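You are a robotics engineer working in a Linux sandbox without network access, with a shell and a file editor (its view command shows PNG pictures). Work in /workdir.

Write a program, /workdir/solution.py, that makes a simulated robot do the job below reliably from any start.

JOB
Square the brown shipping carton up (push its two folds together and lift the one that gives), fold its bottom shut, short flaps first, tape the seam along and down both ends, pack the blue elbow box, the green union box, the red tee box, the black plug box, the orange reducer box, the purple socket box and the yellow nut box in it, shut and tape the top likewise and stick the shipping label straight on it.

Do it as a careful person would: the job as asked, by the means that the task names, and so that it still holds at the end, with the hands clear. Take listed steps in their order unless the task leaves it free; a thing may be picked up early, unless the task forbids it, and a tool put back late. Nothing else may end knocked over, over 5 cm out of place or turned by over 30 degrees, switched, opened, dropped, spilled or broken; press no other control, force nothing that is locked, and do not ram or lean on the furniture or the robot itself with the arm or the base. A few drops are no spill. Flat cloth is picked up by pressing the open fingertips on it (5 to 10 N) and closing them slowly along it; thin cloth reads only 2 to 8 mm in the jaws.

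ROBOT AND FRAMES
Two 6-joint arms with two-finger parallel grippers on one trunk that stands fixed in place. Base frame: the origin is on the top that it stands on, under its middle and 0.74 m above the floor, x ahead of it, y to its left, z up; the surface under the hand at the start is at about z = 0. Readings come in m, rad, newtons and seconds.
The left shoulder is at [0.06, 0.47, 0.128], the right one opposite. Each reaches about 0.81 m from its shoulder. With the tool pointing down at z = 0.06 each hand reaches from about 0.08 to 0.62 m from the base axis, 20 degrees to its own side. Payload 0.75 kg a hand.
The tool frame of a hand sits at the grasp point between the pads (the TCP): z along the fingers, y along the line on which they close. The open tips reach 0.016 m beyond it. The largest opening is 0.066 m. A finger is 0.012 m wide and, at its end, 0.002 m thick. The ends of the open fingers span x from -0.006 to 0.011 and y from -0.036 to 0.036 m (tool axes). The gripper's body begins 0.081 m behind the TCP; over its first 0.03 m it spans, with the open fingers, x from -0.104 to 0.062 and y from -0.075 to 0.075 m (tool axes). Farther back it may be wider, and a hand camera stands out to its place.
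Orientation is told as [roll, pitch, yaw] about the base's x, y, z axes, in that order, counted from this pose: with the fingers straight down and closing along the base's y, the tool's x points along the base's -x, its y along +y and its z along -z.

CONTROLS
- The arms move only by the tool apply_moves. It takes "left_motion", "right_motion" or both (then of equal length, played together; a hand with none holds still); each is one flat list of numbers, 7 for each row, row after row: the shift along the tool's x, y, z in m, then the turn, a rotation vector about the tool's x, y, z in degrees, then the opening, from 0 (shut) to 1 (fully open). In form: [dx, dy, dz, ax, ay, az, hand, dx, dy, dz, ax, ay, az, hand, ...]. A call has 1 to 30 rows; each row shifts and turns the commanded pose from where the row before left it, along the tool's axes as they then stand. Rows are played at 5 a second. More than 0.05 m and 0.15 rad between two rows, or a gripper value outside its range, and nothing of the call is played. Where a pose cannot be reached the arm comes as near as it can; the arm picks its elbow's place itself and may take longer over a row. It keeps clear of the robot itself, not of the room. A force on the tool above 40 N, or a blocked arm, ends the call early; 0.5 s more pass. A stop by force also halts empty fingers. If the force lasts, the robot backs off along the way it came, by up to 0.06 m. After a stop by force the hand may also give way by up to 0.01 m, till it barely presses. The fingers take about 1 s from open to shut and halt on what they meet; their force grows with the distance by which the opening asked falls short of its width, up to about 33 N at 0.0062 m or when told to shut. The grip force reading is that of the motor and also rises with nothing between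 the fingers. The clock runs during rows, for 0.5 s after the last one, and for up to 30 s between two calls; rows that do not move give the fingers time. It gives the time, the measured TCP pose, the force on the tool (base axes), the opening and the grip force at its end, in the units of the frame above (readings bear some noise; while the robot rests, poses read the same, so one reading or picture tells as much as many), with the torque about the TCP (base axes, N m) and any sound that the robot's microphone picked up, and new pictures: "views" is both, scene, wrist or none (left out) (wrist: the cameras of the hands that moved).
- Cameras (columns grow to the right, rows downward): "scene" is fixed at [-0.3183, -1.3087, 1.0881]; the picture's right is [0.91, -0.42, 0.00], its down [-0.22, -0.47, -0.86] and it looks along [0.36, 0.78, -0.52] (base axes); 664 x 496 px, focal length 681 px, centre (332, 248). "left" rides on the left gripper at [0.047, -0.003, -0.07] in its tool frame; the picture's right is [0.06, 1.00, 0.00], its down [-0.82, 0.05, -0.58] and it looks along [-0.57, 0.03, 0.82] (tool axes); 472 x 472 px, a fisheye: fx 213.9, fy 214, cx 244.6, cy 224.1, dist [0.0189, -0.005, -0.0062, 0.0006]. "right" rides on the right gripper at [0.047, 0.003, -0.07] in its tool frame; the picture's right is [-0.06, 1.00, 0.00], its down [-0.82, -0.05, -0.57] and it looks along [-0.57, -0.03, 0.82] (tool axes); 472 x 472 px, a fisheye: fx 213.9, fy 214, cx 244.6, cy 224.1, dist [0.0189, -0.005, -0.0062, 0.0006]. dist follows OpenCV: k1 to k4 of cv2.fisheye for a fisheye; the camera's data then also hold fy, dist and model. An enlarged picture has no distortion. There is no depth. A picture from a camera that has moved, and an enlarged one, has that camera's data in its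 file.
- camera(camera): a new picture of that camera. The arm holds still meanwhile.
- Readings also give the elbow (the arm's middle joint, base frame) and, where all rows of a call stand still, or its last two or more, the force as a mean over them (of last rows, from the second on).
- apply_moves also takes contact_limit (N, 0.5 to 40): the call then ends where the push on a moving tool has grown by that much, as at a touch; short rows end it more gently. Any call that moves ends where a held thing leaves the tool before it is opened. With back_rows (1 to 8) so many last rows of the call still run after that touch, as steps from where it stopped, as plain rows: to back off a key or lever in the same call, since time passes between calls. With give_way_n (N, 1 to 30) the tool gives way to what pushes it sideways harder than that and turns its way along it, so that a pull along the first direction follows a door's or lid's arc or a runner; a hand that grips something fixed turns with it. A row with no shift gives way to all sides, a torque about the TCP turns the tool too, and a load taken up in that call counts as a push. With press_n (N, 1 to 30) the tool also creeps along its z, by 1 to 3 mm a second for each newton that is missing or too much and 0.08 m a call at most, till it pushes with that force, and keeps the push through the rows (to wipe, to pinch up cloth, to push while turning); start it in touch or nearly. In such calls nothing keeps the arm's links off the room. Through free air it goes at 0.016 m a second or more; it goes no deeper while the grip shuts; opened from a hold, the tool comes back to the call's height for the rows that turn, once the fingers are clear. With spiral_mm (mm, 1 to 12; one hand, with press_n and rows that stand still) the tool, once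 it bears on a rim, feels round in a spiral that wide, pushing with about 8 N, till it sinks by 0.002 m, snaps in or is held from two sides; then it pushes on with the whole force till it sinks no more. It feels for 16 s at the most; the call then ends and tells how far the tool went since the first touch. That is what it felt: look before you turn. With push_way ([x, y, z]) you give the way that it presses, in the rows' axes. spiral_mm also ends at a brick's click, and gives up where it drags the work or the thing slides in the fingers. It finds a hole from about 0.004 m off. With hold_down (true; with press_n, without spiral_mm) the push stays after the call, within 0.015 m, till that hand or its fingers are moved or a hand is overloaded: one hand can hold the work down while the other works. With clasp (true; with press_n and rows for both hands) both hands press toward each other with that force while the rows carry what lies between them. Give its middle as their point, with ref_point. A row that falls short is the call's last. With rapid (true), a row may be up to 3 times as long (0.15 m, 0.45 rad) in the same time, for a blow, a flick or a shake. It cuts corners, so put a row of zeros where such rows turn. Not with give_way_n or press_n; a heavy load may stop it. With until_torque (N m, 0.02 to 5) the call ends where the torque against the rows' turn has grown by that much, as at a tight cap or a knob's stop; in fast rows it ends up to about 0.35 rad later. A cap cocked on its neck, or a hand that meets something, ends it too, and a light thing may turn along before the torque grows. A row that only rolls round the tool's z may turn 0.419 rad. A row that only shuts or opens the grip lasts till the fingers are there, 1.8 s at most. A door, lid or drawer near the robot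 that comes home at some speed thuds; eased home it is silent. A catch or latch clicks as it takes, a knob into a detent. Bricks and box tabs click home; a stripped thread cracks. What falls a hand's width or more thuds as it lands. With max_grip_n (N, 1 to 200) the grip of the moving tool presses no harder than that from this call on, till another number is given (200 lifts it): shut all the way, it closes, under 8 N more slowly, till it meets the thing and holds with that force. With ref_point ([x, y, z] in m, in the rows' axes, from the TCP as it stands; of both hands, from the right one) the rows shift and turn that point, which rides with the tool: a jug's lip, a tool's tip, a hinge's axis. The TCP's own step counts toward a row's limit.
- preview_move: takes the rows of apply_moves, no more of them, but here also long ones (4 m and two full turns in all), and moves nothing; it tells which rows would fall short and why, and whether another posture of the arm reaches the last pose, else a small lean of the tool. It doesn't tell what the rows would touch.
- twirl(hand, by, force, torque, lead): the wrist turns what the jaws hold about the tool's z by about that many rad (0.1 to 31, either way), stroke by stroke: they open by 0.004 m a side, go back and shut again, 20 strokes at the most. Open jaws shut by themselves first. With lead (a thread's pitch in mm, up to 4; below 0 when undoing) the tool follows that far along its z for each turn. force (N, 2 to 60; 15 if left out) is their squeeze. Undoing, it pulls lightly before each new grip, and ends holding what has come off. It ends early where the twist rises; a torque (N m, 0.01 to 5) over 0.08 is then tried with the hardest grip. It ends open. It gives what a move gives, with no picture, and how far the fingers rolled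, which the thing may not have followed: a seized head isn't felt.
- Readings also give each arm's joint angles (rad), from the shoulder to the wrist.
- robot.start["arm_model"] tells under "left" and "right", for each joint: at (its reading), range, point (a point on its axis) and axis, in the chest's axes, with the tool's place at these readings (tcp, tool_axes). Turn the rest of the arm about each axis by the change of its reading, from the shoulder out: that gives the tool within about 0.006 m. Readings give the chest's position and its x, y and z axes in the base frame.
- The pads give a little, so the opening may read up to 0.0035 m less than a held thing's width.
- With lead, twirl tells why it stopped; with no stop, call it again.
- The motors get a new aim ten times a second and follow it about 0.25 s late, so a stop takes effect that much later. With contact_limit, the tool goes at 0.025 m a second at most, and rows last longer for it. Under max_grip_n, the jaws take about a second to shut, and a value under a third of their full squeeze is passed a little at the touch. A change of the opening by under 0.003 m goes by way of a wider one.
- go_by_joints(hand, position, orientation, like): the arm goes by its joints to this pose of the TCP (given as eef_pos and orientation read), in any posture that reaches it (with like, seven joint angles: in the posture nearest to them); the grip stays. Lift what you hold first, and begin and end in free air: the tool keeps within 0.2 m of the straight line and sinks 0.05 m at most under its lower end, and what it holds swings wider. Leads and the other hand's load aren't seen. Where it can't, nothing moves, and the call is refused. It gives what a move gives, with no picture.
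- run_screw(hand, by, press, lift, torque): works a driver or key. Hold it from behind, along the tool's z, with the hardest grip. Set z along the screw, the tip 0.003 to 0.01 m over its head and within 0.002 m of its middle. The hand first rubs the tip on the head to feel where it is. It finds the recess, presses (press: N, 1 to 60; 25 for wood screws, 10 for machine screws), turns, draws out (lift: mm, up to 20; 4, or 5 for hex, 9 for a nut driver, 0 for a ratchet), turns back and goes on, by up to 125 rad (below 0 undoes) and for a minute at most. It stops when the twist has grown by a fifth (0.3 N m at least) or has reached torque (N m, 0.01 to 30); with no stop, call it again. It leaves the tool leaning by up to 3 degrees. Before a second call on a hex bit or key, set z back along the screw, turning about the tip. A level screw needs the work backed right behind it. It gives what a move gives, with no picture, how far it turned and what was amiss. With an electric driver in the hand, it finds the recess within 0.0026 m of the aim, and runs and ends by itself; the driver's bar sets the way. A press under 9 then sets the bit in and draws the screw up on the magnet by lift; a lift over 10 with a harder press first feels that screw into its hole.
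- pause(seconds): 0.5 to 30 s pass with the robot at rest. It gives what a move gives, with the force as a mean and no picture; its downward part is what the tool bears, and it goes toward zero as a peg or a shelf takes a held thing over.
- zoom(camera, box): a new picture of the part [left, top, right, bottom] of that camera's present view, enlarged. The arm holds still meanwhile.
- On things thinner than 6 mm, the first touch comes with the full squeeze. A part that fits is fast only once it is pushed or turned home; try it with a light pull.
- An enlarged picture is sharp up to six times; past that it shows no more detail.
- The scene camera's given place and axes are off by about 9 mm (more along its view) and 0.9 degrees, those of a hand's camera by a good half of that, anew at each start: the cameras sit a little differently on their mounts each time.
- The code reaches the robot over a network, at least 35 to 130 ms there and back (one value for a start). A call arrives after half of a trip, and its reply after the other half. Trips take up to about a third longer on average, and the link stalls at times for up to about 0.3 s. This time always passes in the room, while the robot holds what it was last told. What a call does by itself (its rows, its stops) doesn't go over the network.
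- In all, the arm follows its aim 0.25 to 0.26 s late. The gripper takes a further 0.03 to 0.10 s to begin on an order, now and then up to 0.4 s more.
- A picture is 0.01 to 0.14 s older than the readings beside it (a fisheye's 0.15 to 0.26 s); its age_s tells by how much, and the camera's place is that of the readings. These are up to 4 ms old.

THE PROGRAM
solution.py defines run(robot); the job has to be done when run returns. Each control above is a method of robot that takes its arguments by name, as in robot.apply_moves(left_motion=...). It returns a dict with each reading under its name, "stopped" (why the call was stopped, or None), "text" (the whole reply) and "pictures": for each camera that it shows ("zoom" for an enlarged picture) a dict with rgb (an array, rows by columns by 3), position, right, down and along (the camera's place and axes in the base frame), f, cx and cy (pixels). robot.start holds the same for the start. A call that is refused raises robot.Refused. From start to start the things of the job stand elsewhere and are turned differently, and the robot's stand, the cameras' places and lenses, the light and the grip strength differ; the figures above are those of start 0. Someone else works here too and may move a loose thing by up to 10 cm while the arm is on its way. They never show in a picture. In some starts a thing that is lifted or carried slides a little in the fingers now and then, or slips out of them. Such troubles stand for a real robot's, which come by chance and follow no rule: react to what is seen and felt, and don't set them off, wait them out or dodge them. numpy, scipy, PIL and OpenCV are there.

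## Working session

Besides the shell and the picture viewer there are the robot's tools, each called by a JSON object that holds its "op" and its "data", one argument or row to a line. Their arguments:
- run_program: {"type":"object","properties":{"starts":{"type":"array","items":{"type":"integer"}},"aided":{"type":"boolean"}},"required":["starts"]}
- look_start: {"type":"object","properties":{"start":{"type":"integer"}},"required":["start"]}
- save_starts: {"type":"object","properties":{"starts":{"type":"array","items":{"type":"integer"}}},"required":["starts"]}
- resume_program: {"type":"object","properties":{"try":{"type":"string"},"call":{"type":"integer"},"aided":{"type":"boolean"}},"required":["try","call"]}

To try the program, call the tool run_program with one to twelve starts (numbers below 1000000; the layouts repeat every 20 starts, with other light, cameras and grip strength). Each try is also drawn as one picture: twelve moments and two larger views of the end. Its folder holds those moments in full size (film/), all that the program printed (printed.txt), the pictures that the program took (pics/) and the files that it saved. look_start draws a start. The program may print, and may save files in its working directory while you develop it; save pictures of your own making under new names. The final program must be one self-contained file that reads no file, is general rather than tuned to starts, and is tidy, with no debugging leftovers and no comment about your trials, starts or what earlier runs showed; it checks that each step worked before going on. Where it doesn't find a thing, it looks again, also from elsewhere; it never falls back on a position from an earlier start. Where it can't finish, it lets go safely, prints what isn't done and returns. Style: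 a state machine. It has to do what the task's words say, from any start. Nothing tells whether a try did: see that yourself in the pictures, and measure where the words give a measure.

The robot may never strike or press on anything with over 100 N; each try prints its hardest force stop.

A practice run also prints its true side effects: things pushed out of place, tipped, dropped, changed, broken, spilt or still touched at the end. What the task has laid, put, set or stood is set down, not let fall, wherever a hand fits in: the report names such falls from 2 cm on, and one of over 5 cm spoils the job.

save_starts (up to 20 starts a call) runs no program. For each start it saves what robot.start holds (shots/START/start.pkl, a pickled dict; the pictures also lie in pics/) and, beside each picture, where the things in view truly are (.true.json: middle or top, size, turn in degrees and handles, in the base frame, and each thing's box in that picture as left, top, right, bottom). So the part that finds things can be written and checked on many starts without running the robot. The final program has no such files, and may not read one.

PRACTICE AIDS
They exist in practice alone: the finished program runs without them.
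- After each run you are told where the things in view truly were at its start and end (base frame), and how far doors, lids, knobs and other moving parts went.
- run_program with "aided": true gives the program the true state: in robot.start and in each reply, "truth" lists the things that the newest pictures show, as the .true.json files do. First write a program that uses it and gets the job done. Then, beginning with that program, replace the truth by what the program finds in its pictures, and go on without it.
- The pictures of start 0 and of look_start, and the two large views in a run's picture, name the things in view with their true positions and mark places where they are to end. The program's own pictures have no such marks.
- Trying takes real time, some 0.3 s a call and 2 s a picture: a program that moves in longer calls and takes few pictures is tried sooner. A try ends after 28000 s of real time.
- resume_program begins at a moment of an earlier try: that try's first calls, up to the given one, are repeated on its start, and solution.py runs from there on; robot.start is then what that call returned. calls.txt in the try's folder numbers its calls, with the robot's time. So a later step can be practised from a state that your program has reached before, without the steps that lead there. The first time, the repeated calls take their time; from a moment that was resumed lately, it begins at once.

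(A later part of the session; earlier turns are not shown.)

```bash
cd /workdir; cat dev/extra.py; cat dev/cartlib.py
```

```text
def wall_angle():
    T=[(t['n'],180-t['now'] if 'back' in n else t['now']) for n,t in D.spy.truth.items() if n.endswith('wall')]
    return round(max(T)[1],1)
def exp_maker(job,hand,flip,mode,pitch,height=0,bench=0,push=0.012):
    state=job.belief['carton']; u=heading(state[3]/DEG)
    fold=state[:3]*FLAT-SIDE[hand]*(LENGTH+WIDTH)/2*u+bench*Z; v=u*SIDE[hand]
    R=rolled(frame(heading(azimuth_of(v),pitch),u if mode=='y' else cross(Z,u)),flip)
    at=lambda s,z:tip_pose(fold+s*v+z*Z,R,0.0)
    g=-0.008 if mode=='y' else -0.012
    if hand=='left': return {'hover':[at(g-0.004,0.07)],'down':[at(g,0.02),at(g,0.001 if mode=='y' else 0.003)]}
    e=0 if mode=='y' else -0.004
    return {'hover':[at(-0.025,0.07)],'down':[at(-0.025,0.02),at(-0.025,0.001 if mode=='y' else 0.003)],'up':[at(-0.025,height+0.003),at(-0.025,height)],'push':[at(e+push,height)],'l1':[at(e+push+0.003,height+0.012)],'l2':[at(e+push+0.006,height+0.025)],'l3':[at(e+push+0.01,height+0.045)],'back':[at(e+push,height+0.01),at(e,height+0.002),at(-0.025,height+0.002)]}
def do_square(job):
    arms=job.arms; rng=np.random.default_rng(D.start); out=open('exp.txt','w'); home=place_of(job.belief['carton'])
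    for k in rng.permutation(4):
        L=[('y',55),('y',47),('x',66),('x',57)][k]
        for j in rng.permutation(3):
            Rm=[('y',55),('y',47),('x',55)][j]
            try:
                if norm(place_of(job.belief['carton'])[:2]-home[:2])>0.025: job.slide_flat(home)
                var={'left':[(0,f,*L) for f in (False,True)],'right':[(0,f,*Rm) for f in (False,True)]}
                sc=job.prepare('carton',lambda h,*v:exp_maker(job,h,*v),var); sc.run('down'); job.bear_down(HANDS,0.002)
                bench={h:(arms.pose(h).p+arms.pose(h).R@TIP_AT+arms.held_back(h))[2] for h in HANDS}; res=[]
                for H in rng.permutation((0.003,0.005,0.007,0.009) if Rm[0]=='y' else (0.0,0.002,0.004,0.006)):
                    s2=job.script(lambda h,*v:exp_maker(job,h,*v,H,bench[h]) if h=='right' else {},sc.variants); a0=wall_angle(); got='-'
                    s2.run('up')
                    for st in ('push','l1','l2','l3'):
                        s2.run(st,step=0.005); f=norm(arms.held_back('right')[:2])
                        if wall_angle()>a0+1.5: got=st; break
                    res.append('h%d a%.1f %s/%.1f f%d'%(H*1000,a0,got,wall_angle(),f*1000)); s2.run('back',step=0.008)
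                    if wall_angle()>2.4:
                        p=arms.pose('right'); st=job.belief['carton']; Dp=st[:3]*FLAT-0.0*heading(st[3]/DEG); Rv=rot(0.5*rotvec(frame(-Z,p.R[:,1]*FLAT)@p.R.T))@p.R
                        arms.follow(step=0.03,right=[Pose(p.p+0.05*Z),tip_pose(Dp+0.05*Z,Rv)]); arms.follow(step=0.01,right=[tip_pose(Dp+(bench['right']+0.003)*Z,Rv)]); arms.follow(step=0.03,right=[tip_pose(Dp+0.05*Z,Rv),Pose(p.p+0.05*Z,p.R),p])
                print(L,Rm,sorted(res),file=out,flush=True)
                arms.follow(**{h:[Pose(arms.pose(h).p+0.06*Z)] for h in HANDS}); job.belief.loosen('carton',carton_noise(0.008,2))
            except Trouble as t: print(L,Rm,'T',str(t)[:60],file=out,flush=True); job.recover()
    return 'done'
Job.do_square=do_square
import os,copy
from scipy.optimize import least_squares
PRE='brown shipping carton'
def corners(a):
    d=np.array([np.cos(a),0,np.sin(a)]); A=np.array([-0.11,0,0.002]); B=-A*[1,0,-1]
    return A,B,B+0.15*d,A+0.15*d
def cmodel(a):
    A,B,C,Dd=corners(a); v=np.array([0,1.,0]); M={}
    for n,(p,q,h) in dict(front=(A,B,.0505),right=(B,C,.047),back=(C,Dd,.0505),left=(Dd,A,.047)).items():
        t=unit(q-p); out=np.array([t[2],0,-t[0]]); m=(p+q)/2+0.002*out
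        M[f' {n} top flap','pivot']=m+h*v; M[f' {n} bottom flap','pivot']=m-h*v; M[f' {n} wall','centre']=m
    M['','centre']=np.zeros(3); M[' inside','top']=np.array([0,-0.044,0.077])
    M[' right wall','pivot']=B; M[' left wall','pivot']=Dd; M[' back wall','pivot']=C
    return M
class Carton:
    def __init__(s,b): s.b=b; s.R=None; s.a=2*D; s.flap={}
    def true(s,look=None):
        T=s.b.truth(s.b.r.camera(camera=look)) if look else s.b.truth()
        for n,t in T.items():
            if n.endswith('wall'): s.a=(180-t['now'] if 'back' in n else t['now'])*D
            if n.endswith('flap'): s.flap[n[22:-5]]=t['now']
        M=cmodel(s.a); L=[(m,np.array(T[PRE+n][k])) for (n,k),m in M.items() if PRE+n in T]
        if s.R is None: s.R=Rz(T[PRE]['yaw']*D); s.p=np.array(T[PRE]['centre'])
        if len(L)<2: return s
        X,Y=np.array([l[0] for l in L]),np.array([l[1] for l in L])
        def res(w):
            R=rv(w[:3])@s.R; e=[*((X@R.T+w[3:]-Y).ravel()/0.0007),*w[:3]]
            if PRE in T: c=T[PRE]; e+=[(np.degrees(np.arccos(np.clip(R[2,2],-1,1)))-c['tilt'])/0.5*(c['tilt']>3),np.hypot(R[0,0],R[1,0])*np.sin(np.arctan2(R[1,0],R[0,0])-c['yaw']*D)/0.006]
            return e
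        r=least_squares(res,np.r_[0,0,0,s.p]); s.R=rv(r.x[:3])@s.R; s.p=r.x[3:]; s.fit=(len(L),round(float(np.abs(r.fun).max()),1)); return s
    def w(s,P): return s.p+s.R@P
    def cs(s): return [s.w(c) for c in corners(s.a)]
    def mid(s): return np.mean(s.cs(),0)
    def log(s,tag='',look=None):
        s.true(look); b=s.b; T=b.truth()
        b.say(tag,'#%d'%b.r._n,'mid',(s.mid()*1000).round().astype(int),'u%.0f/%.0f'%(np.degrees(np.arctan2(s.R[1,0],s.R[0,0])),np.degrees(np.arcsin(s.R[2,0]))),'v',s.R[:,1].round(2),'a%.0f'%(s.a/D),' '.join('%s%s%d'%(n[22],n.split()[4][0].upper(),t['now']) for n,t in sorted(T.items()) if n.endswith('flap') and abs(t['now'])>1.5),'|',' '.join('%s%s F%s'%(h[0],(b.err(h)*1000).round().astype(int),np.round(b.last[h+'_contact_force']).astype(int)) for h in SIDE),b.last['stopped'] or '')
def save(b,c,name,**more):
    n=b.r._n+getattr(b,'base',0); more['n']=n-1; pickle.dump((b.cmd,b.des,b.q,b.way,b.sc,{k:v for k,v in c.__dict__.items() if k!='b'},more),open(name+'.pkl','wb')); b.say('SAVED',name,n-1)
def load(b,c,path):
    b.cmd,b.des,b.q,b.way,b.sc,d,more=pickle.load(open('/workdir/runs/'+path+'.pkl','rb')); c.__dict__.update(d); b.base=more.get('n',29); return more
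FLIP=np.diag([-1.,-1,1])
def best(h,poses):
    out=[]
    for F in (np.eye(3),FLIP):
        for w in (0,1):
            q=ik(h,poses[0][0],poses[0][1]@F)
            if q is None: continue
            if w: q=ik(h,poses[0][0],poses[0][1]@F,q+[0,0,0,np.pi*(1 if q[3]<0 else -1),-2*q[4],np.pi*(1 if q[5]<0 else -1)])
            q0=q; m=9
            for p,R in poses:
                n=ik(h,p,R@F,q)
                if n is None or np.abs(n-q).max()>1.5: m=-9; break
                q=n; m=min(m,margin(q),abs(q[4])+0.1)
            out.append((m,F,q0))
    return max(out,key=lambda t:t[0])
def aim(az,pitch): return np.array([np.cos(az*D)*np.cos(pitch*D),np.sin(az*D)*np.cos(pitch*D),-np.sin(pitch*D)])
def square(b,c):
    c.true('scene'); u=c.R[:,0]*[1,1,0]; A,B,C,_=[p*[1,1,0] for p in c.cs()]
    RL,RR=tipR(u,35*D,-u),tipR(-u,35*D,-u)
    b.mv(left=[(None,None,0)],right=[(None,None,0)])
    b.hop('left',tip(A-0.015*u+0.08*Z,RL),RL); b.hop('right',tip(C+0.025*u+0.08*Z,RR),RR)
    b.mv(left=[(tip(A-0.012*u+0.02*Z,RL),),(tip(A-0.012*u-0.002*Z,RL),)],right=[(tip(C+0.03*u+0.02*Z,RR),),(tip(C+0.03*u-0.005*Z,RR),)])
    z0=b.err('right')[2]-0.005
    for hz in (0.007,0.009,0.005):
        b.mv(right=[(tip(C+0.03*u+0.025*Z,RR),),(tip(C+0.03*u+(z0+hz)*Z,RR),)])
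        for d,z in ((-0.005,0),(-0.015,0.0),(-0.02,0.015),(-0.026,0.025),(-0.032,0.035),(-0.04,0.045)):
            b.mv(right=[(tip(C+d*u+(z0+hz+z)*Z,RR),)],step=0.005)
            if c.true().a>8*D: break
        if c.a>8*D: break
        b.mv(right=[(tip(C-0.01*u+(z0+hz)*Z,RR),),(tip(C+0.03*u+(z0+hz)*Z,RR),)],step=0.01)
    c.log('pop'); B=c.cs()[1]*[1,1,0]
    arc=lambda a,r=0.14:(tip(B+r*(np.cos(a*D)*u+np.sin(a*D)*Z),RR),)
    b.mv(right=[arc(a) for a in (30,45,60,75,80)],step=0.01); c.log('up')
    return u,B,RL,RR,arc
def standup(b,c,az=-61,to=(0.295,0.0,0)):
    u,v=c.R[:,0],c.R[:,1]; A,B,C,Dd=c.cs(); G=Dd+0.085*u-0.095*v+0.002*Z
    z=unit(unit(u+v)*np.cos(8*D)-Z*np.sin(8*D)); R=frame(z,Z); Rf=frame(unit(u+v),Z)
    m=(A+C)/2; E=m*[1,1,0]+0.127*v; g=G-E; d=az*D-np.arctan2(u[1],u[0])
    E1=np.array(to)-Rz(d)@v*m[2]
    path=[(G-0.07*z,R),(G,R)]
    for k in range(1,10):
        t=k/9; Q=Rz(d*t)@rv(-u*t*np.pi/2); Rk=R@rv(rlog(R.T@Rf)*min(1,t*3))
        path.append((E+(E1-E)*t+0.02*Z+Q@g,Q@Rk))
    m,F,q=best('left',path); b.say('margin',m,F[0,0],q); path=[(p,R@F) for p,R in path]
    b.mv(left=[(None,None,0.8)])
    b.hop('left',path[0][0]+0.09*Z,path[0][1],q); c.log('hop'); b.mv(left=path[:2]); c.log('in')
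    b.mv(left=[(None,None,0),(None,None,0)]); c.log('pinch %.4f'%b.last['left_width']); assert b.last['left_width']>0.001
    b.mv(left=path[2:]); c.log('hang','scene')
    p,R=path[-1]; b.mv(left=[(p-0.022*Z,)],step=0.01); c.log('down')
    b.mv(left=[(None,None,0.7),(None,None,0.7),(p-0.07*R[:,2]+0.03*Z,)]); c.log('stands','scene')
class End:
    def __init__(s,m,e1,h,zh,pitch=40,side=1):
        k=1 if h=='left' else -1; s.s=k*e1; s.w=side*np.cross(Z,s.s); s.O=m*[1,1,0]-0.112*s.s-0.077*s.w+zh*Z; s.F=np.eye(3); s.p=pitch*D; s.yaw=0
    def P(s,x): return s.O+x[0]*s.s+x[1]*s.w+x[2]*Z
    def pose(s,x,psi,g,which=1):
        z=s.s*np.cos(s.p)-Z*np.sin(s.p); n=s.s*np.sin(s.p)+Z*np.cos(s.p); y=-s.w*np.cos(psi*D)+n*np.sin(psi*D); z,y=Rz(s.yaw*D)@z,Rz(s.yaw*D)@y
        return (s.P(x)-0.016*z+which*y*(g/2+0.0015),frame(z,y)@s.F,g/0.066)
def arcpt(f,r,off): return r*np.sin(f*D)-off*np.cos(f*D),r*np.cos(f*D)+off*np.sin(f*D)
def hinge(c,n,end=-1):
    A,B,C,Dd=c.cs(); p,q,h=dict(front=(A,B,.0505),right=(B,C,.047),back=(C,Dd,.0505),left=(Dd,A,.047))[n]
    t=unit(q-p); m=(p+q)/2+end*h*c.R[:,1]; i=np.cross(Z,t); i=unit(i*np.sign(i@(c.mid()-m)))
    return m,i,t
def fpt(H,f,r,off=0.004): return H[0]+r*(np.sin(f*D)*H[1]+np.cos(f*D)*Z)+off*(-np.cos(f*D)*H[1]+np.sin(f*D)*Z)
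def yawto(b,c,name,az,to,h='left'):
    H=hinge(c,name); c0=c.mid()*[1,1,0]; d=(az*D-np.arctan2(c.R[1,0],c.R[0,0])+np.pi)%(2*np.pi)-np.pi
    P=fpt(H,c.flap.get(name+' bottom',0)*0,0.052,0); R=frame(-Z,H[1]); path=[]
    for t in np.linspace(0,1,8): Q=Rz(d*t); path.append((c0+(np.array(to)-c0)*t+Q@(P-c0),Q@R))
    m,F,q=best(h,path); path=[(p,R@F) for p,R in path]
    b.mv(**{h:[(None,None,0.6)]}); b.hop(h,P+0.07*Z,path[0][1],q)
    b.mv(**{h:[path[0],(None,None,0),(None,None,0)]+[(p+0.006*Z,R) for p,R in path]+[path[-1],(None,None,0.6),(None,None,0.6),(path[-1][0]+0.07*Z,)]}); c.log('yawed','scene')
def overfold(b,c,u,B,RL,top=49):
    T0=b.pose('left')[0]+0.016*RL[:,2]; r=(B-T0)@u
    def L(t): return (tip(T0+r*(1-np.cos(t*D))*u+r*np.sin(t*D)*Z,RL),)
    b.mv(left=[L(t) for t in np.linspace(5,top,10)],step=0.012); b.last=b.r.pause(seconds=25); c.log('over')
    b.mv(left=[L(t) for t in np.linspace(top,0,10)],step=0.012)
    b.mv(right=[(b.des['right'][0]+0.08*u,)],left=[(b.des['left'][0]-0.03*u+0.08*Z,),(b.des['left'][0]+0.03*u+0.23*Z,)],step=0.025); c.log('free','scene')
def pass1(b,c,zh=0.174,e=0.012):
    m=c.mid(); e1=unit(c.R[:,0]*[1,1,0]); E={h:End(m,e1,h,zh,45) for h in SIDE}; E['right'].yaw=-10; E['left'].yaw=-20; E['left'].p=50*D
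    def short(h,f,off=0.005,up=0): s,z=arcpt(f,0.058,off); return E[h].pose((s,0.077-e,z+up),0,0.0)
    b.mv(left=[(None,None,0)],right=[(None,None,0)])
    for h in SIDE:
        mg,E[h].F,q=best(h,[p[:2] for p in [short(h,0,0.025,0.025),short(h,0),short(h,90)]]); b.say(h,mg); b.hop(h,*short(h,0,0.025,0.025)[:2],q)
    b.mv(**{h:[short(h,0,0.025)] for h in SIDE})
    for fs in ((0,15,30),(45,60),(75,92)):
        b.mv(**{h:[short(h,f) for f in fs] for h in SIDE},step=0.01); c.log(fs[-1],'scene' if fs[-1]==92 else None)
    b.mv(**{h:[short(h,f) for f in (70,45)]+[short(h,10,0.01,0.02)] for h in SIDE},step=0.015); c.log('back')
def straddle(b,c,zh=0.174):
    m=c.mid(); e1=unit(c.R[:,0]*[1,1,0]); E={h:End(m,e1,h,zh,38,-1) for h in SIDE}; G=0.066; PS={'left':22,'right':52}; W={'left':0.046,'right':0.028}
    def short(h,f,off=0.004,dw=0): s,z=arcpt(f,0.055,off); return E[h].pose((s,W[h]+dw,z),PS[h],G)
    sB=0.055+0.069*np.sin(52*D)*np.sin(38*D)
    def long_(h,f,psi,g,r=0.044): w,z=arcpt(f,r,0.003); return E[h].pose((sB,w,z+0.0037),psi,g,-1)
    for h in SIDE:
        pre=E[h].pose((-0.01,W[h],0.062),PS[h],G)
        mg,E[h].F,q=best(h,[p[:2] for p in [pre,short(h,95)]]); b.say(h,mg,E[h].F[0,0])
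        b.mv(**{h:[(None,None,1)]}); b.hop(h,*E[h].pose((-0.01,W[h],0.062),PS[h],G)[:2],q)
    b.mv(**{h:[short(h,f) for f in (35,50,65,80,97)] for h in SIDE},step=0.01); c.log('down','scene')
    b.mv(**{h:[short(h,97,dw=0.026)] for h in SIDE},step=0.006); c.log('dw')
    b.mv(right=[short('right',97,dw=0.044)],step=0.006); c.log('R44')
    for f,psi,g in ((58,25,0.055),(75,5,0.05),(95,-10,0.05)):
        b.mv(right=[long_('right',f,psi,g)],step=0.01); c.log('R%d'%f)
    b.mv(left=[short('left',97,dw=0.005),E['left'].pose((0.005,0.046,0.075),22,G)],right=[long_('right',60,0,0.05),E['right'].pose((0.0,0.01,0.09),0,0.05,-1)],step=0.015); c.log('off','scene')
def longs(b,c,zh=0.1777):
    m=c.mid()*[1,1,0]; e1=unit(c.R[:,0]*[1,1,0]); e2=np.cross(Z,e1); W={'left':-e2,'right':e2}
    R={h:frame(unit(W[h]+0.6*e1*SIDE[h])*np.cos(42*D)-Z*np.sin(42*D),e1) for h in SIDE}
    at=lambda h,w,z:(tip(m+(w-0.077)*W[h]+(zh+z)*Z,R[h]),R[h],0)
    lf=lambda h,f,off=0.003:at(h,*arcpt(f,0.055,off))
    b.mv(left=[(None,None,0)],right=[(None,None,0)])
    for h in SIDE:
        mg,F,q=best(h,[at(h,-0.03,0.1)[:2],lf(h,90)[:2]]); R[h]=R[h]@F; b.say(mg); b.hop(h,*at(h,-0.03,0.1)[:2],q)
    b.mv(left=[at('left',-0.03,0.055),lf('left',0,0.006)],right=[at('right',-0.03,-0.015),at('right',-0.001,-0.015)],step=0.015); c.log('brace','scene')
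    for fs in ((15,30),(45,60),(75,90)):
        b.mv(left=[lf('left',f) for f in fs],step=0.008); c.log(fs[-1])
    b.mv(right=[at('right',-0.025,-0.015),at('right',-0.02,0.05)]+[lf('right',f) for f in (30,45,60,75,90)],step=0.012); c.log('both')
    b.mv(**{h:[lf(h,100)] for h in SIDE}); b.last=b.r.pause(seconds=15); c.log('press','scene')
    b.mv(**{h:[lf(h,70),lf(h,45),at(h,0.01,0.1)] for h in SIDE},step=0.015); c.log('off','scene')
def branch(h,poses):
    out=[]; q=ik(h,*poses[0][:2])
    if q is None: return -9,None
    for q0 in (q,ik(h,*poses[0][:2],q+[0,0,0,np.pi*(1 if q[3]<0 else -1),-2*q[4],np.pi*(1 if q[5]<0 else -1)])):
        k=q0; m=9
        for P in poses:
            n=ik(h,*P[:2],k)
            if n is None or np.abs(n-k).max()>1.5: m=-9; break
            k=n; m=min(m,margin(k),abs(k[4])+0.1)
        out.append((m,q0))
    return max(out,key=lambda t:t[0])
def turnover(b,c,to,az1,zc=0.10,sq=0.010,pt=44):
    m=c.mid()*[1,1,0]; az0=np.degrees(np.arctan2(c.R[1,0],c.R[0,0])); hi=np.array([0.31,-0.04,0.23]); to=np.array(to)
    def pose(h,f,rho,M,az,pitch,roll,gap):
        e1=aim(az,0); s=e1*SIDE[h]; z=s*np.cos(pitch*D)-Z*np.sin(pitch*D); n=s*np.sin(pitch*D)+Z*np.cos(pitch*D)
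        R=rv(e1*rho*D)@frame(z,np.cross(z,n))@Rz((roll*SIDE[h]+f)*D)
        return (tip(M-s*(0.114+gap+0.006*np.sin(pitch*D)),R),R,1)
    def key(k):
        K=[(m+(zc+0.05)*Z,az0,pt,0,0.035),(m+zc*Z,az0,pt,0,0.02),(m+zc*Z,az0,pt,0,-sq),(m+(zc+0.09)*Z,az0,pt,0,-sq)]
        K+=[(m+(zc+0.09)*Z+(hi-m-(zc+0.09)*Z)*t,az0+(-85-az0)*t,pt*u,0,-sq) for t,u in ((0.3,1),(0.6,1),(1,0.9),(1,0.45),(1,0))]
        K+=[(hi,-85,0,k*r,-sq) for r in range(20,181,20)]
        T=to+(0.18-zc+0.06)*Z
        K+=[(hi+(T-hi)*t,-85+(az1+85)*t,pt*u,k*180,-sq) for t,u in ((0,0.45),(0,0.9),(0.4,1),(0.7,1),(1,1))]
        return K+[(to+(0.18-zc-0.004)*Z,az1,pt,k*180,-sq),(to+(0.18-zc)*Z,az1,pt,k*180,0.015),(to+(0.18-zc+0.06)*Z,az1,pt,k*180,0.03)]
    opts=[]
    for k in (1,-1):
        o={}
        for h in SIDE:
            L=[]
            for f in (0,180):
                for rho in (0,20,-20,35,-35,50,-50):
                    P=[pose(h,f,rho,*x) for x in key(k)]; mg,q=branch(h,P); L.append((min(mg,0.25)-abs(rho)*0.001,f,rho,q,P))
            b.say(k,h,[(round(float(l[0]),2),l[1],l[2]) for l in L if l[0]>0]); o[h]=max(L,key=lambda l:l[0])
        opts.append(o)
    o=max(opts,key=lambda o:min(v[0] for v in o.values())); P={h:o[h][4] for h in SIDE}
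    b.mv(left=[(None,None,1)],right=[(None,None,1)])
    for h in SIDE: b.hop2(h,P[h][0][0]+0.08*Z,P[h][0][1],o[h][3]); b.say(b.q[h])
    for i,j,cam in ((0,2,None),(2,3,'scene'),(3,4,None),(4,9,'scene'),(9,13,'scene'),(13,18,'scene'),(18,23,'scene'),(23,24,None),(24,26,'scene')):
        b.mv(**{h:P[h][i:j] for h in SIDE},step=0.012); c.log(j,cam)
def sidehands(b,c,zh,pitch=55):
    m=c.mid()*[1,1,0]; e1=unit(c.R[:,0]*[1,1,0]); e2=np.cross(Z,e1)
    R={h:frame(unit(e1*SIDE[h]-0.35*e2*SIDE[h])*np.cos(pitch*D)-Z*np.sin(pitch*D),e2*SIDE[h]) for h in SIDE}
    at=lambda h,w,z:(tip(m+(0.077-w)*e2*SIDE[h]+(zh+z)*Z,R[h]),R[h],0)
    return R,at
def splay(b,c,top=85,zh=0.1025):
    R,at=sidehands(b,c,zh); lf=lambda h,f,off=-0.003:at(h,*arcpt(f,0.055,off))
    b.mv(left=[(None,None,0)],right=[(None,None,0)])
    for h in SIDE: mg,q=branch(h,[at(h,0.025,0.11),lf(h,-top)]); b.say(mg,q); b.hop2(h,*at(h,0.025,0.11)[:2],q)
    b.mv(**{h:[at(h,0.02,0.055),lf(h,0)] for h in SIDE}); c.log('in','scene')
    for fs in ((-15,-30),(-45,-60),(-75,-top)): b.mv(**{h:[lf(h,f) for f in fs] for h in SIDE},step=0.01); c.log(fs[-1])
    b.last=b.r.pause(seconds=10); c.log('held','scene')
    b.mv(**{h:[lf(h,-60),lf(h,-35),at(h,-0.02,0.12)] for h in SIDE},step=0.012); c.log('off','scene')
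def pack(b,c,name,s,w,layer,box):
    m=c.mid()*[1,1,0]; e1=unit(c.R[:,0]*[1,1,0]); e2=np.cross(Z,e1); k=np.sign(w)
    Rp=frame(-Z,np.cross(-Z,k*e2)); P=m+s*e1+(w-0.008*k)*e2+(0.037+0.008+0.005+0.036*layer)*Z
    ax=aim(box['yaw'],0); O=[]
    for sg in (1,-1):
        R=frame(-Z,np.cross(-Z,sg*ax)); G=np.array(box['centre'])*[1,1,0]-0.008*sg*ax+0.037*Z; q=ik('left',G+0.08*Z,R); O.append((min(margin(q),0.15)-0.01*abs(q[5]-ik('left',P,Rp)[5]),G,R,q))
    _,G,R,q=max(O,key=lambda o:o[0])
    b.mv(left=[(None,None,1)]); q=ik('left',G+0.12*Z,R); mid=0.3*b.q['left']+0.7*q; pm,Rm=fk('left',mid); b.jgo('left',[ik('left',pm*[1,1,0]+0.22*Z,Rm,mid),q]); b.mv(left=[(G+0.03*Z,),(G,),(None,None,0),(None,None,0),(G+0.1*Z,)]); wd=b.last['left_width']
    U=(m+0.235*Z,rv(np.cross(unit((P-shoulder('left'))*[1,1,0]),Z)*20*D)@Rp)
    up=ik('left',*U); mid=0.7*b.q['left']+0.3*up; pm,Rm=fk('left',mid); b.jgo('left',[ik('left',pm*[1,1,0]+0.24*Z,Rm,mid),up])
    b.mv(left=[(P*[1,1,0]+0.15*Z,Rp),(P+0.03*Z,)]); c.log('above %.4f'%wd); b.mv(left=[(P,)],step=0.012); c.log('down','scene')
    o=(wd+0.012)/0.066; b.mv(left=[(None,None,o),(None,None,o),(P*[1,1,0]+0.15*Z,),U]); T=b.truth(b.r.camera(camera='left'))
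    if name in T: d=np.array(T[name]['centre'])-c.mid()*[1,1,0]; b.say(name,'s%.0f w%.0f z%.0f'%(d@e1*1000,d@e2*1000,d[2]*1000),T[name]['yaw'],T[name]['tilt'])
    c.true()
def unsplay(b,c,top=40,zh=0.1025):
    R,at=sidehands(b,c,zh); lf=lambda h,f,off=0.004:at(h,*arcpt(f,0.06,off))
    b.mv(left=[(None,None,0)],right=[(None,None,0)])
    for h in SIDE: mg,q=branch(h,[at(h,-0.08,0.1),lf(h,top)]); b.say(mg,q); b.hop2(h,*at(h,-0.08,0.11)[:2],q)
    b.mv(**{h:[at(h,-0.08,0.035)] for h in SIDE}); c.log('out','scene')
    for fs in ((-45,-30,-15,0),(12,top)): b.mv(**{h:[lf(h,f) for f in fs] for h in SIDE},step=0.01); c.log(fs[-1])
    b.mv(**{h:[lf(h,5),lf(h,-15),at(h,-0.035,0.13)] for h in SIDE},step=0.012); c.log('off','scene')
```

```bash
cd /workdir; cat src/z_dev.py; cat build.sh; ls runs | tail -20; for s in 1 4 7 9 15; do echo == $s; head -12 runs/060_start$s/exp.txt; done
```

```text
# ================================================================ development hooks (not in the final program)
import json, os, pickle, re, time, traceback, copyreg
from scipy.optimize import least_squares
np.set_printoptions(precision=3, suppress=True, linewidth=250)
PRE = 'brown shipping carton'


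class Spy:
    def __init__(s, robot):
        s.r = robot; s.start = robot.start; s.Refused = robot.Refused; s.truth = {}; s.base = 0; s.t = robot.start.get('time_s', 0); s.n = 0; s.note(robot.start); s.pics = 0
    def note(s, r):
        for t in r.get('truth') or []: s.truth[t['name']] = dict(t, n=s.n)
        s.t = r.get('time_s', s.t)
    def __getattr__(s, k):
        f = getattr(s.r, k)
        def g(**a):
            s.n += 1
            try: r = f(**a)
            except s.Refused as e: say('REFUSED', k, str(e)[:200]); raise
            s.note(r); s.pics += k in ('camera', 'zoom')
            extra = [l for l in (r.get('text') or '').split('\n') if l and not l.startswith(('left', 'right', 'chest', 'time', 'stops so far', 'hardest press'))] if k not in ('camera', 'zoom') else []
            if r.get('stopped') or extra: say('   ', k, 'STOP' if r.get('stopped') else '', r.get('stopped') or '', ' / '.join(extra)[:260])
            return r
        return g


class D:
    spy = job = log = None; cfg = {}; looks = 0; start = 0


def say(*a):
    if D.log is None: return
    print('#%d t%.0f' % (D.spy.n, D.spy.t), *a, file=D.log, flush=True)


def mm(v): return (np.asarray(v) * 1000).round().astype(int)


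def true_name(n):
    if n in BOXES: return next((k for k in D.spy.truth if k.startswith(n) and k.endswith('box')), None)
    return {'gun': 'red tape gun', 'feeder': 'label feeder', 'label': 'shipping label'}.get(n)


def carton_truth(since):
    T = {n: t for n, t in D.spy.truth.items() if n.startswith(PRE) and t['n'] >= since}; a = None; fl = []
    for n, t in sorted(T.items()):
        if n.endswith('wall'): a = 180 - t['now'] if 'back' in n else t['now']
        if n.endswith('flap') and abs(t['now']) > 1.5: fl.append('%s%s%d' % (n[22], n.split()[4][0].upper(), round(t['now'])))
    c = T.get(PRE); w = {n.split()[3]: np.array(t['centre']) for n, t in T.items() if n.endswith('wall')}
    if c: w['front'] = np.array(c['centre'])
    mid = (w['front'] + w['back']) / 2 if 'front' in w and 'back' in w else (w['left'] + w['right']) / 2 if 'left' in w and 'right' in w else None
    return 'TRUE %s yaw%s tilt%s a%s %s' % (None if mid is None else mm(mid), c and c['yaw'], c and c['tilt'], a and round(a), ' '.join(fl))


def carton_text(b):
    c = b['carton']; return 'carton %s %s sk%.0f up%s' % (mm(c[:3]), (c[3:6] / DEG).round().astype(int), c[6] / DEG, (c[7:11] / DEG).round().astype(int))


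def draw(view, match, path):
    im = np.clip(view.rgb * 205, 0, 255).astype('u1'); k = 0
    for o in getattr(match, 'outlines', []):
        n = len(o.point)
        if o.view is view:
            for u, a, c in zip(view.pixels(o.point), match.matched[k:k + n], match.counted[k:k + n]):
                cv2.circle(im, tuple((u * 16).astype(int)), 17, (0, 255, 0) if a else (255, 0, 0) if c else (255, 0, 255), -1, cv2.LINE_AA, 4)
        k += n
    cv2.putText(im, os.path.basename(path)[:-4], (4, 16), 0, 0.55, (255, 255, 0), 2)
    cv2.imwrite(path, im[..., ::-1], [cv2.IMWRITE_JPEG_QUALITY, 88])


def wrap_method(cls, name, after=None, before=None):
    f = getattr(cls, name)
    def g(self, *a, **k):
        ctx = before(self, *a, **k) if before else None
        r = f(self, *a, **k)
        if after: after(self, r, ctx, *a, **k)
        return r
    setattr(cls, name, g)


def before_study(e, views, *a, **k):
    D.looks += 1
    if D.cfg.get('save', 1):
        os.makedirs('looks', exist_ok=True)
        pickle.dump((e.belief.__dict__, [(v.camera, v.packed, v.balls, v.white) for v in views], a, k, (e.tumbled, e.unsure, e.doubts), D.spy.truth), open('looks/%03d.pkl' % D.spy.n, 'wb'))
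    return time.process_time()


def after_study(e, m, t0, views, *a, **k):
    b = e.belief; since = D.spy.n - len(views) + 1; out = []
    for n in b.things():
        s, g = m.tally(n)
        if s >= 8 or g >= 8:
            t = D.spy.truth.get(true_name(n)); err = ''
            if t and t['n'] >= since and n != 'feeder':
                d = b.pose(n)[0] - t['centre']
                if norm(d) > 0.012 or n in b.holder: err = str(mm(d)).replace(' ', ',').replace(',,', ',').replace(',,', ',')
            if err or g < 0.7 * s or n == 'carton': out.append('%s %d/%d%s' % (n[:3] if n in THINGS else n[0] + 'f', g, s, err))
    say('look', ''.join(v.camera[0] for v in views), '%.1fs' % (time.process_time() - t0), ' '.join(out), 'UNSURE %s' % sorted(e.unsure) if e.unsure else '')
    if m.tally('carton')[0] > 40 and D.job.state not in ('survey', 'pack') and len(views) > 1: say('     ', carton_text(b), '|', carton_truth(since))
    if D.cfg.get('save', 1):
        for v in views: draw(v, m, 'looks/%03d_%s.jpg' % (D.spy.n, v.camera[0]))


def after_view(e, v, ctx, camera, picture):
    v.packed = dict(picture, rgb=cv2.imencode('.png', picture['rgb'], [cv2.IMWRITE_PNG_COMPRESSION, 1])[1])


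def after_follow(a, r, ctx, *args, **k):
    hs = [h for h in HANDS if h in k]
    say('  ', getattr(D, 'stage', ''), ' '.join('%s%s w%.0f' % (h[0], mm(a.held_back(h)), a.width(h) * 1000) for h in hs), carton_truth(D.spy.n) if D.cfg.get('truth') else '')


def script_run(self, *names, _run=Script.run, **k):
    for n in names:
        D.stage = n; _run(self, n, **k); D.stage = ''
        if n in D.cfg.get('snap', ()): snap(n)


def snap(tag, camera='scene', at=None, radius=0.22):
    e = D.job.eyes; v = e.close_up(D.job.belief.pose('carton')[0] + 0.03 * Z if at is None else at, radius, camera); os.makedirs('looks', exist_ok=True)
    draw(v, None, 'looks/%03d_%s.jpg' % (D.spy.n, tag.replace(' ', '_'))); say('      snap', tag, carton_truth(D.spy.n))


def job_step(self, _step=Job.step):
    say('=====', self.state, 'cpu %.0f pics %d real %.0f' % (time.process_time(), D.spy.pics, time.time() - D.t0))
    if self.state in D.cfg.get('stop', ()): self.state = 'done'; return
    _step(self)
    checkpoint(self)


def checkpoint(job):
    own = lambda o: {k: v for k, v in o.__dict__.items() if k not in ('robot', 'belief', 'arms', 'eyes', 'whole', 'keep_out')}
    whole = {c: (v.packed, v.white) for c, v in job.eyes.whole.items()}
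    pickle.dump((D.spy.n, D.spy.t, own(job), own(job.arms), own(job.eyes), job.belief.__dict__, whole), open('ck_%03d_%s.pkl' % (D.spy.n, job.state), 'wb'))


def unpack(p): return dict(p, rgb=cv2.imdecode(p['rgb'], 1))


def run(robot):
    m = re.search(r'start(\d+)', os.getcwd()); D.start = int(m.group(1)) if m else getattr(robot, 'number', 0); D.t0 = time.time()
    D.cfg = json.load(open('/workdir/tmp/cfg.json')); D.log = open('log.txt', 'w'); D.spy = spy = Spy(robot)
    if not hasattr(D, 'wrapped'):
        D.wrapped = 1
        if type(robot).__name__ != 'Mock': wrap_method(Eyes, 'study', after_study, before_study); wrap_method(Eyes, 'view', after_view)
        wrap_method(Eyes, 'seek', lambda e, r, c, n, v: r and say('   found', n, mm(e.belief[n][:3]), (e.belief[n][3:6] / DEG).round()))
        wrap_method(Arms, 'follow', after_follow)
        wrap_method(Handwork, 'go', before=lambda j, ch: say('  go', ' '.join('%s %.2f %s q%s' % (h[0], c.score, str([np.round(x, 2).tolist() if isinstance(x, (float, np.ndarray)) else x for x in c.option[2]]) if len(c.option) > 2 else '', c.start.round(1)) for h, c in ch.items())))
        wrap_method(Job, 'recover', before=lambda j: say('TROUBLE', ' < '.join('%s:%d' % (f.name, f.lineno) for f in traceback.extract_tb(__import__('sys').exc_info()[2])[::-1] if f.name not in ('g', 'step')), '::', __import__('sys').exc_info()[1]))
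        wrap_method(Surveying, 'find_side_wall', lambda j, *a: say('   wall', j.arms.walls))
        Script.run = script_run; Job.step = job_step
        exec(open('/workdir/dev/extra.py').read(), globals())
    resumed = robot.start.get('time_s', 1) > 0
    if resumed:
        spy.n, spy.t, j, a, e, b, whole = pickle.load(open('/workdir/tmp/resume_%d.pkl' % D.start, 'rb')); spy.start = a['reply']
    D.job = job = Job(spy)
    if resumed:
        job.__dict__.update(j); job.arms.__dict__.update(a); job.eyes.__dict__.update(e); job.belief.__dict__.update(b); job.failures.clear()
        for c, (p, w) in whole.items():
            v = job.eyes.whole[c] = View(unpack(p), c, job.belief, np.zeros((0, 4)), w); v.packed = p
            if c != 'scene': v.in_tool = CAMERA_AXES[c]
        job.state = D.cfg.get('state', job.state)
    try: job.run()
    except Exception as x: say('CRASH', repr(x)[:200], ' < '.join('%s:%s:%d' % (os.path.basename(f.filename)[:3], f.name, f.lineno) for f in traceback.extract_tb(x.__traceback__)[::-1])); print('CRASH', repr(x)[:200])
    say('END cpu %.0f pics %d real %.0f' % (time.process_time(), spy.pics, time.time() - D.t0), dict(job.failures))
#!/bin/bash
# build.sh [dev]
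cd /workdir
if [ "$1" = dev ]; then (echo "import os; os.environ['OPENBLAS_NUM_THREADS']='1'"; cat src/[a-z]_*.py) > solution.py; else cat src/[a-y]_*.py > solution.py; fi
python3 -m py_compile solution.py && wc -l solution.py
051_start4
052_start4
053_start4
054_start4
055_start4
056_start4
057_start4
058_start1
058_start12
058_start4
058_start7
059_start1
059_start12
059_start4
059_start7
060_start1
060_start15
060_start4
060_start7
060_start9
== 1
('y', 55) ('x', 55) ['h0 a2.0 l2/8.3 f10', 'h2 a2.0 l1/4.3 f8', 'h4 a2.0 -/2.0 f1', 'h6 a2.0 -/2.0 f0']
('y', 55) ('y', 55) T a move was stopped: stopped in row 1 (left hand): the force 
('y', 55) ('y', 47) ['h3 a2.0 -/2.0 f14', 'h5 a2.0 -/2.0 f14', 'h7 a2.0 -/2.0 f13', 'h9 a2.0 l1/4.6 f9']
('y', 47) ('x', 55) ['h0 a2.0 l3/16.7 f8', 'h2 a2.0 l3/8.9 f12', 'h4 a2.0 l1/6.1 f5', 'h6 a2.0 -/2.0 f1']
('y', 47) ('y', 47) ['h3 a2.0 l1/5.4 f8', 'h5 a2.6 l1/5.7 f8', 'h7 a2.4 l1/5.7 f10', 'h9 a2.0 l1/6.3 f8']
('y', 47) ('y', 55) T the right arm cannot follow the path
('x', 66) ('y', 47) ['h3 a2.0 l1/4.9 f8', 'h5 a2.0 l1/5.9 f8', 'h7 a2.0 l1/5.2 f11', 'h9 a2.0 l1/5.5 f10']
('x', 66) ('y', 55) ['h3 a2.0 l1/5.3 f8', 'h5 a2.0 l1/4.7 f9', 'h7 a2.0 l1/4.3 f9', 'h9 a2.0 l1/5.2 f9']
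('x', 66) ('x', 55) ['h0 a2.3 l1/4.8 f10', 'h2 a2.0 l1/4.9 f10', 'h4 a2.0 -/2.0 f2', 'h6 a2.0 -/2.0 f1']
('x', 57) ('y', 55) ['h3 a2.0 l1/5.4 f11', 'h5 a2.0 l1/4.6 f12', 'h7 a2.0 -/2.0 f7', 'h9 a2.0 -/2.0 f5']
('x', 57) ('x', 55) ['h0 a2.0 -/2.0 f6', 'h2 a2.0 -/2.0 f7', 'h4 a2.0 -/2.0 f6', 'h6 a2.0 -/2.0 f6']
('x', 57) ('y', 47) T the left arm has no way to do this
== 4
('x', 57) ('y', 47) ['h3 a2.0 -/2.0 f13', 'h5 a2.0 -/2.0 f14', 'h7 a2.0 -/2.1 f13', 'h9 a2.0 -/2.1 f13']
('x', 57) ('x', 55) ['h0 a2.0 -/2.0 f12', 'h2 a2.0 -/2.0 f12', 'h4 a2.0 -/2.1 f12', 'h6 a2.0 -/2.1 f11']
('x', 57) ('y', 55) ['h3 a2.0 -/2.0 f12', 'h5 a2.0 -/2.0 f11', 'h7 a2.0 -/2.0 f12', 'h9 a2.0 -/2.1 f12']
('y', 55) ('x', 55) ['h0 a2.0 -/2.0 f9', 'h2 a2.0 -/2.0 f8', 'h4 a2.0 -/2.0 f8', 'h6 a2.0 -/2.0 f2']
('y', 55) ('y', 47) ['h3 a2.0 -/2.0 f8', 'h5 a2.0 -/2.0 f10', 'h7 a2.0 -/2.0 f10', 'h9 a2.0 l3/11.4 f10']
('y', 55) ('y', 55) ['h3 a2.0 -/2.0 f10', 'h5 a2.0 -/2.0 f11', 'h7 a2.0 -/2.0 f10', 'h9 a2.0 -/2.0 f11']
('y', 47) ('x', 55) T a move was stopped: stopped in row 6 (right hand): the force
('y', 47) ('y', 47) ['h3 a2.0 -/2.0 f2', 'h5 a2.0 -/2.0 f2', 'h7 a2.0 -/2.0 f2', 'h9 a2.0 -/2.0 f1']
('y', 47) ('y', 55) ['h3 a2.0 -/2.0 f1', 'h5 a2.0 -/2.0 f2', 'h7 a2.0 -/2.0 f1', 'h9 a2.0 -/2.0 f2']
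('x', 66) ('y', 47) T a move was stopped: stopped in row 4 (right hand): the force
('x', 66) ('y', 55) ['h3 a2.0 -/2.0 f1', 'h5 a2.0 -/2.0 f7', 'h7 a2.0 -/2.0 f1', 'h9 a2.0 -/2.0 f0']
('x', 66) ('x', 55) T the left arm has no way to do this
== 7
('y', 55) ('y', 47) ['h3 a2.0 -/2.0 f13', 'h5 a2.0 -/2.0 f12', 'h7 a2.0 -/2.0 f12', 'h9 a2.0 -/2.0 f12']
('y', 55) ('x', 55) ['h0 a2.0 -/2.0 f13', 'h2 a2.0 -/2.0 f13', 'h4 a2.0 -/2.0 f12', 'h6 a2.0 -/2.0 f13']
('y', 55) ('y', 55) ['h3 a2.0 -/2.0 f14', 'h5 a2.0 -/2.0 f12', 'h7 a2.0 -/2.0 f14', 'h9 a2.0 -/2.0 f14']
('x', 66) ('y', 55) T a move was stopped: stopped in row 1 (left hand): the force 
('x', 66) ('x', 55) ['h0 a2.0 -/3.0 f13', 'h2 a2.0 -/2.0 f14', 'h4 a2.0 -/2.0 f14', 'h6 a2.0 -/2.0 f0']
('x', 66) ('y', 47) ['h3 a2.0 -/2.0 f14', 'h5 a2.0 -/2.0 f13', 'h7 a2.0 -/2.0 f14', 'h9 a2.0 -/2.0 f14']
('y', 47) ('x', 55) ['h0 a2.0 -/2.0 f2', 'h2 a2.0 -/2.0 f2', 'h4 a2.0 -/2.0 f2', 'h6 a2.0 -/2.0 f1']
('y', 47) ('y', 55) ['h3 a2.0 -/2.0 f14', 'h5 a2.0 -/2.0 f13', 'h7 a2.0 -/2.0 f14', 'h9 a2.0 -/2.0 f13']
('y', 47) ('y', 47) ['h3 a2.0 -/2.0 f13', 'h5 a2.0 -/2.0 f13', 'h7 a2.0 -/2.0 f13', 'h9 a2.0 -/2.0 f14']
('x', 57) ('y', 47) ['h3 a2.0 -/2.0 f13', 'h5 a2.0 -/2.0 f13', 'h7 a2.0 -/2.0 f14', 'h9 a2.0 -/2.0 f13']
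('x', 57) ('y', 55) ['h3 a2.0 -/2.0 f12', 'h5 a2.0 -/2.0 f12', 'h7 a2.0 -/2.0 f12', 'h9 a2.0 -/2.0 f13']
('x', 57) ('x', 55) ['h0 a2.0 -/2.0 f14', 'h2 a2.0 -/2.0 f14', 'h4 a2.0 -/2.0 f14', 'h6 a2.0 -/2.0 f13']
== 9
('x', 57) ('y', 47) ['h3 a2.0 -/2.0 f18', 'h5 a2.0 -/2.0 f17', 'h7 a2.0 -/2.0 f18', 'h9 a2.0 -/2.1 f20']
('x', 57) ('x', 55) ['h0 a2.0 -/2.0 f17', 'h2 a2.0 -/2.0 f17', 'h4 a2.0 -/2.0 f17', 'h6 a2.0 -/2.0 f17']
('x', 57) ('y', 55) ['h3 a2.0 -/2.0 f18', 'h5 a2.0 -/2.0 f18', 'h7 a2.0 -/2.0 f18', 'h9 a2.0 -/2.0 f18']
('y', 55) ('y', 47) ['h3 a2.0 -/2.0 f17', 'h5 a2.0 -/2.0 f16', 'h7 a2.0 -/2.0 f18', 'h9 a2.0 -/2.0 f17']
('y', 55) ('y', 55) ['h3 a2.0 -/2.0 f20', 'h5 a2.0 -/2.0 f18', 'h7 a2.0 -/2.0 f20', 'h9 a2.0 -/2.0 f20']
('y', 55) ('x', 55) ['h0 a2.0 -/2.0 f15', 'h2 a2.0 -/2.0 f16', 'h4 a2.0 -/2.0 f5', 'h6 a2.0 -/2.0 f6']
('x', 66) ('y', 55) ['h3 a2.0 -/2.0 f5', 'h5 a2.0 -/2.0 f5', 'h7 a2.0 -/2.0 f12', 'h9 a2.0 -/2.0 f5']
('x', 66) ('y', 47) T the right arm has no way to do this
('x', 66) ('x', 55) T the right arm has no way to do this
('y', 47) ('y', 55) T the right arm has no way to do this
('y', 47) ('y', 47) T the right arm has no way to do this
('y', 47) ('x', 55) T the right arm has no way to do this
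== 15
('y', 55) ('x', 55) ['h0 a2.0 l2/8.7 f8', 'h2 a2.0 l2/9.7 f8', 'h4 a2.0 l2/11.4 f7', 'h6 a2.0 l1/6.1 f6']
('y', 55) ('y', 47) T the right arm has no way to do this
('y', 55) ('y', 55) T the right arm has no way to do this
('x', 66) ('x', 55) ['h0 a2.0 l2/7.8 f7', 'h2 a2.0 l2/8.5 f7', 'h4 a2.0 l2/10.4 f6', 'h6 a2.0 -/2.0 f0']
('x', 66) ('y', 47) T the right arm has no way to do this
('x', 66) ('y', 55) T the right arm has no way to do this
('x', 57) ('x', 55) ['h0 a2.0 -/2.1 f9', 'h2 a2.0 -/2.1 f8', 'h4 a2.0 -/2.1 f8', 'h6 a2.0 -/2.1 f9']
('x', 57) ('y', 47) T the right arm has no way to do this
('x', 57) ('y', 55) T the right arm has no way to do this
('y', 47) ('x', 55) ['h0 a2.0 -/2.0 f2', 'h2 a2.0 -/2.0 f0', 'h4 a2.0 -/2.0 f0', 'h6 a2.0 -/2.0 f1']
('y', 47) ('y', 55) T the right arm has no way to do this
('y', 47) ('y', 47) T the right arm has no way to do this
```

```bash
cd /workdir; cat src/b_arm.py | head -60; grep -n "def close_up" -A22 src/g_eyes.py; ls runs/060_start7/*.pkl; cat dev/lg.sh
```

```text
# ---------------------------------------------------------------- arm model

ELBOW_AT = np.array([0.0596, 0.0, 0.3])
UPPER_ARM, FOREARM, HAND_LENGTH = norm(ELBOW_AT), 0.3, 0.1997
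ELBOW_BEND = np.arctan2(ELBOW_AT[0], ELBOW_AT[2])
JOINT_AXES = (2, 1, 1, 2, 1, 2)
JOINT_LOW = np.array([-3.054, -1.815, 0.035, -3.054, -1.832, -3.054])
JOINT_HIGH = np.array([3.054, 1.2217, 3.106, 3.054, 2.199, 3.054])
SHOULDER = {h: np.array([0.06, 0.47 * SIDE[h], 0.128]) for h in HANDS}
FINGERS_DOWN = np.diag([-1.0, 1.0, -1.0])
HALF_ROLL = np.diag([-1.0, -1.0, 1.0])
TIP = 0.016
FULL_OPENING = 0.066


def links(hand, q):
    """Elbow, wrist, TCP and the frame after each joint, for one posture or an array of them."""
    q = np.asarray(q, float)
    frames = [turn(2, q[..., 0])]
    for j in range(1, 6):
        frames.append(frames[-1] @ turn(JOINT_AXES[j], q[..., j]))
    elbow = SHOULDER[hand] + frames[1] @ ELBOW_AT
    wrist = elbow + FOREARM * frames[2][..., 2]
    return elbow, wrist, wrist + HAND_LENGTH * frames[5][..., 2], frames


def forward(hand, q):
    _, _, tcp, frames = links(hand, q)
    return tcp, frames[5]


def postures(hand, p, R):
    """The two postures (wrist bent either way) that give a TCP pose; none if out of reach."""
    w = p - HAND_LENGTH * R[:, 2] - SHOULDER[hand]
    out, dist = np.hypot(w[0], w[1]), norm(w)
    if not 0.08 < dist < UPPER_ARM + FOREARM:
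        return []
    bend = np.arccos((dist ** 2 - UPPER_ARM ** 2 - FOREARM ** 2) / (2 * UPPER_ARM * FOREARM))
    swing = np.arctan2(w[1], w[0])
    lift = (np.arctan2(out, w[2]) - ELBOW_BEND
            - np.arctan2(FOREARM * np.sin(bend), UPPER_ARM + FOREARM * np.cos(bend)))
    arm = [swing, lift, bend + ELBOW_BEND]
    M = (turn(2, swing) @ turn(1, lift + arm[2])).T @ R
    a, b, c = np.arctan2(M[1, 2], M[0, 2]), np.arccos(min(1, max(-1, M[2, 2]))), np.arctan2(M[2, 1], -M[2, 0])
    return [np.array(arm + [a, b, c]), np.array(arm + [wrap(a + np.pi), -b, wrap(c + np.pi)])]


def inverse(hand, p, R, near):
    return min(postures(hand, p, R), key=lambda q: np.abs(q - near).sum(), default=None)


def joint_margin(q):
    return np.minimum(q - JOINT_LOW, JOINT_HIGH - q).min(axis=-1)


def gravity_torques(hand, q, load=0.0):
    elbow, wrist, tcp, frames = links(hand, q)
    R, shoulder = frames[5], SHOULDER[hand]
    masses = [(0.8, (shoulder + elbow) / 2, 1), (0.7, (elbow + wrist) / 2, 2),
              (0.9, wrist + R @ [-0.01, 0, 0.08], 5), (load, tcp + R @ [0.07, 0, -0.03], 5)]
47:    def close_up(self, point, radius, camera="scene"):
48-        """An enlarged picture of a ball of space."""
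49-        whole = self.whole[camera]
50-        whole.place()
51-        half = np.minimum(whole.focal[0] * radius / norm(point - whole.p), whole.size[1] / 2) * whole.size / whole.size[1]
52-        centre = np.clip(whole.pixels(np.asarray(point, float)), half, whole.size - half)
53-        box = np.round(np.r_[centre - half, centre + half]).astype(int).tolist()
54-        return self.view(camera, self.robot.zoom(camera=camera, box=box)["pictures"]["zoom"])
55-
56-    def study(self, views, fingers=False, guesses=()):
57-        """Refine the whole estimate. What is not where it should be is searched for in the same pictures."""
58-        belief = self.belief
59-        names = [n for n in belief.things() if n in THINGS or fingers and n.split()[0] in [v.camera for v in views]]
60-        for name in names:
61-            if name in THINGS and name != "leaflet":
62-                belief.loosen(name, UNMOVED)
63-        before = belief.snapshot()
64-        match = fit_edges(views, names)
65-        lost = [n for n in names if match.denies(n) or n in ("carton", "gun") and match.flaws(n) or n == "carton" and guesses]
66-        if lost:
67-            belief.restore(before)
68-            for name in lost:
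69-                if not (self.seek_carton(views, guesses) if name == "carton" else self.seek(name, views)):
runs/060_start7/ck_046_make_room.pkl
runs/060_start7/ck_102_square.pkl
runs/060_start7/ck_483_done.pkl
#!/bin/bash
# lg.sh run_start from to [width] : compact log lines between call numbers
awk -v a=${2:-0} -v b=${3:-99999} '{n=substr($1,2)+0; if(n>=a&&n<=b)print}' /workdir/runs/$1/log.txt | sed -e 's/TRUE None yawNone tiltNone aNone//; s/TRUE None/T/; s/TRUE/T/; s/yawNone tiltNone//; s/aNone//; s/  */ /g; s/\[ /[/g; s/hardest press of base, trunk or arm so far/HP/; s/the readings are from after the stop//g; s/the commanded pose is now the measured one//g' | grep -v "apply_moves stops so far: [0-9]* *$" | cut -c1-${4:-170}
```

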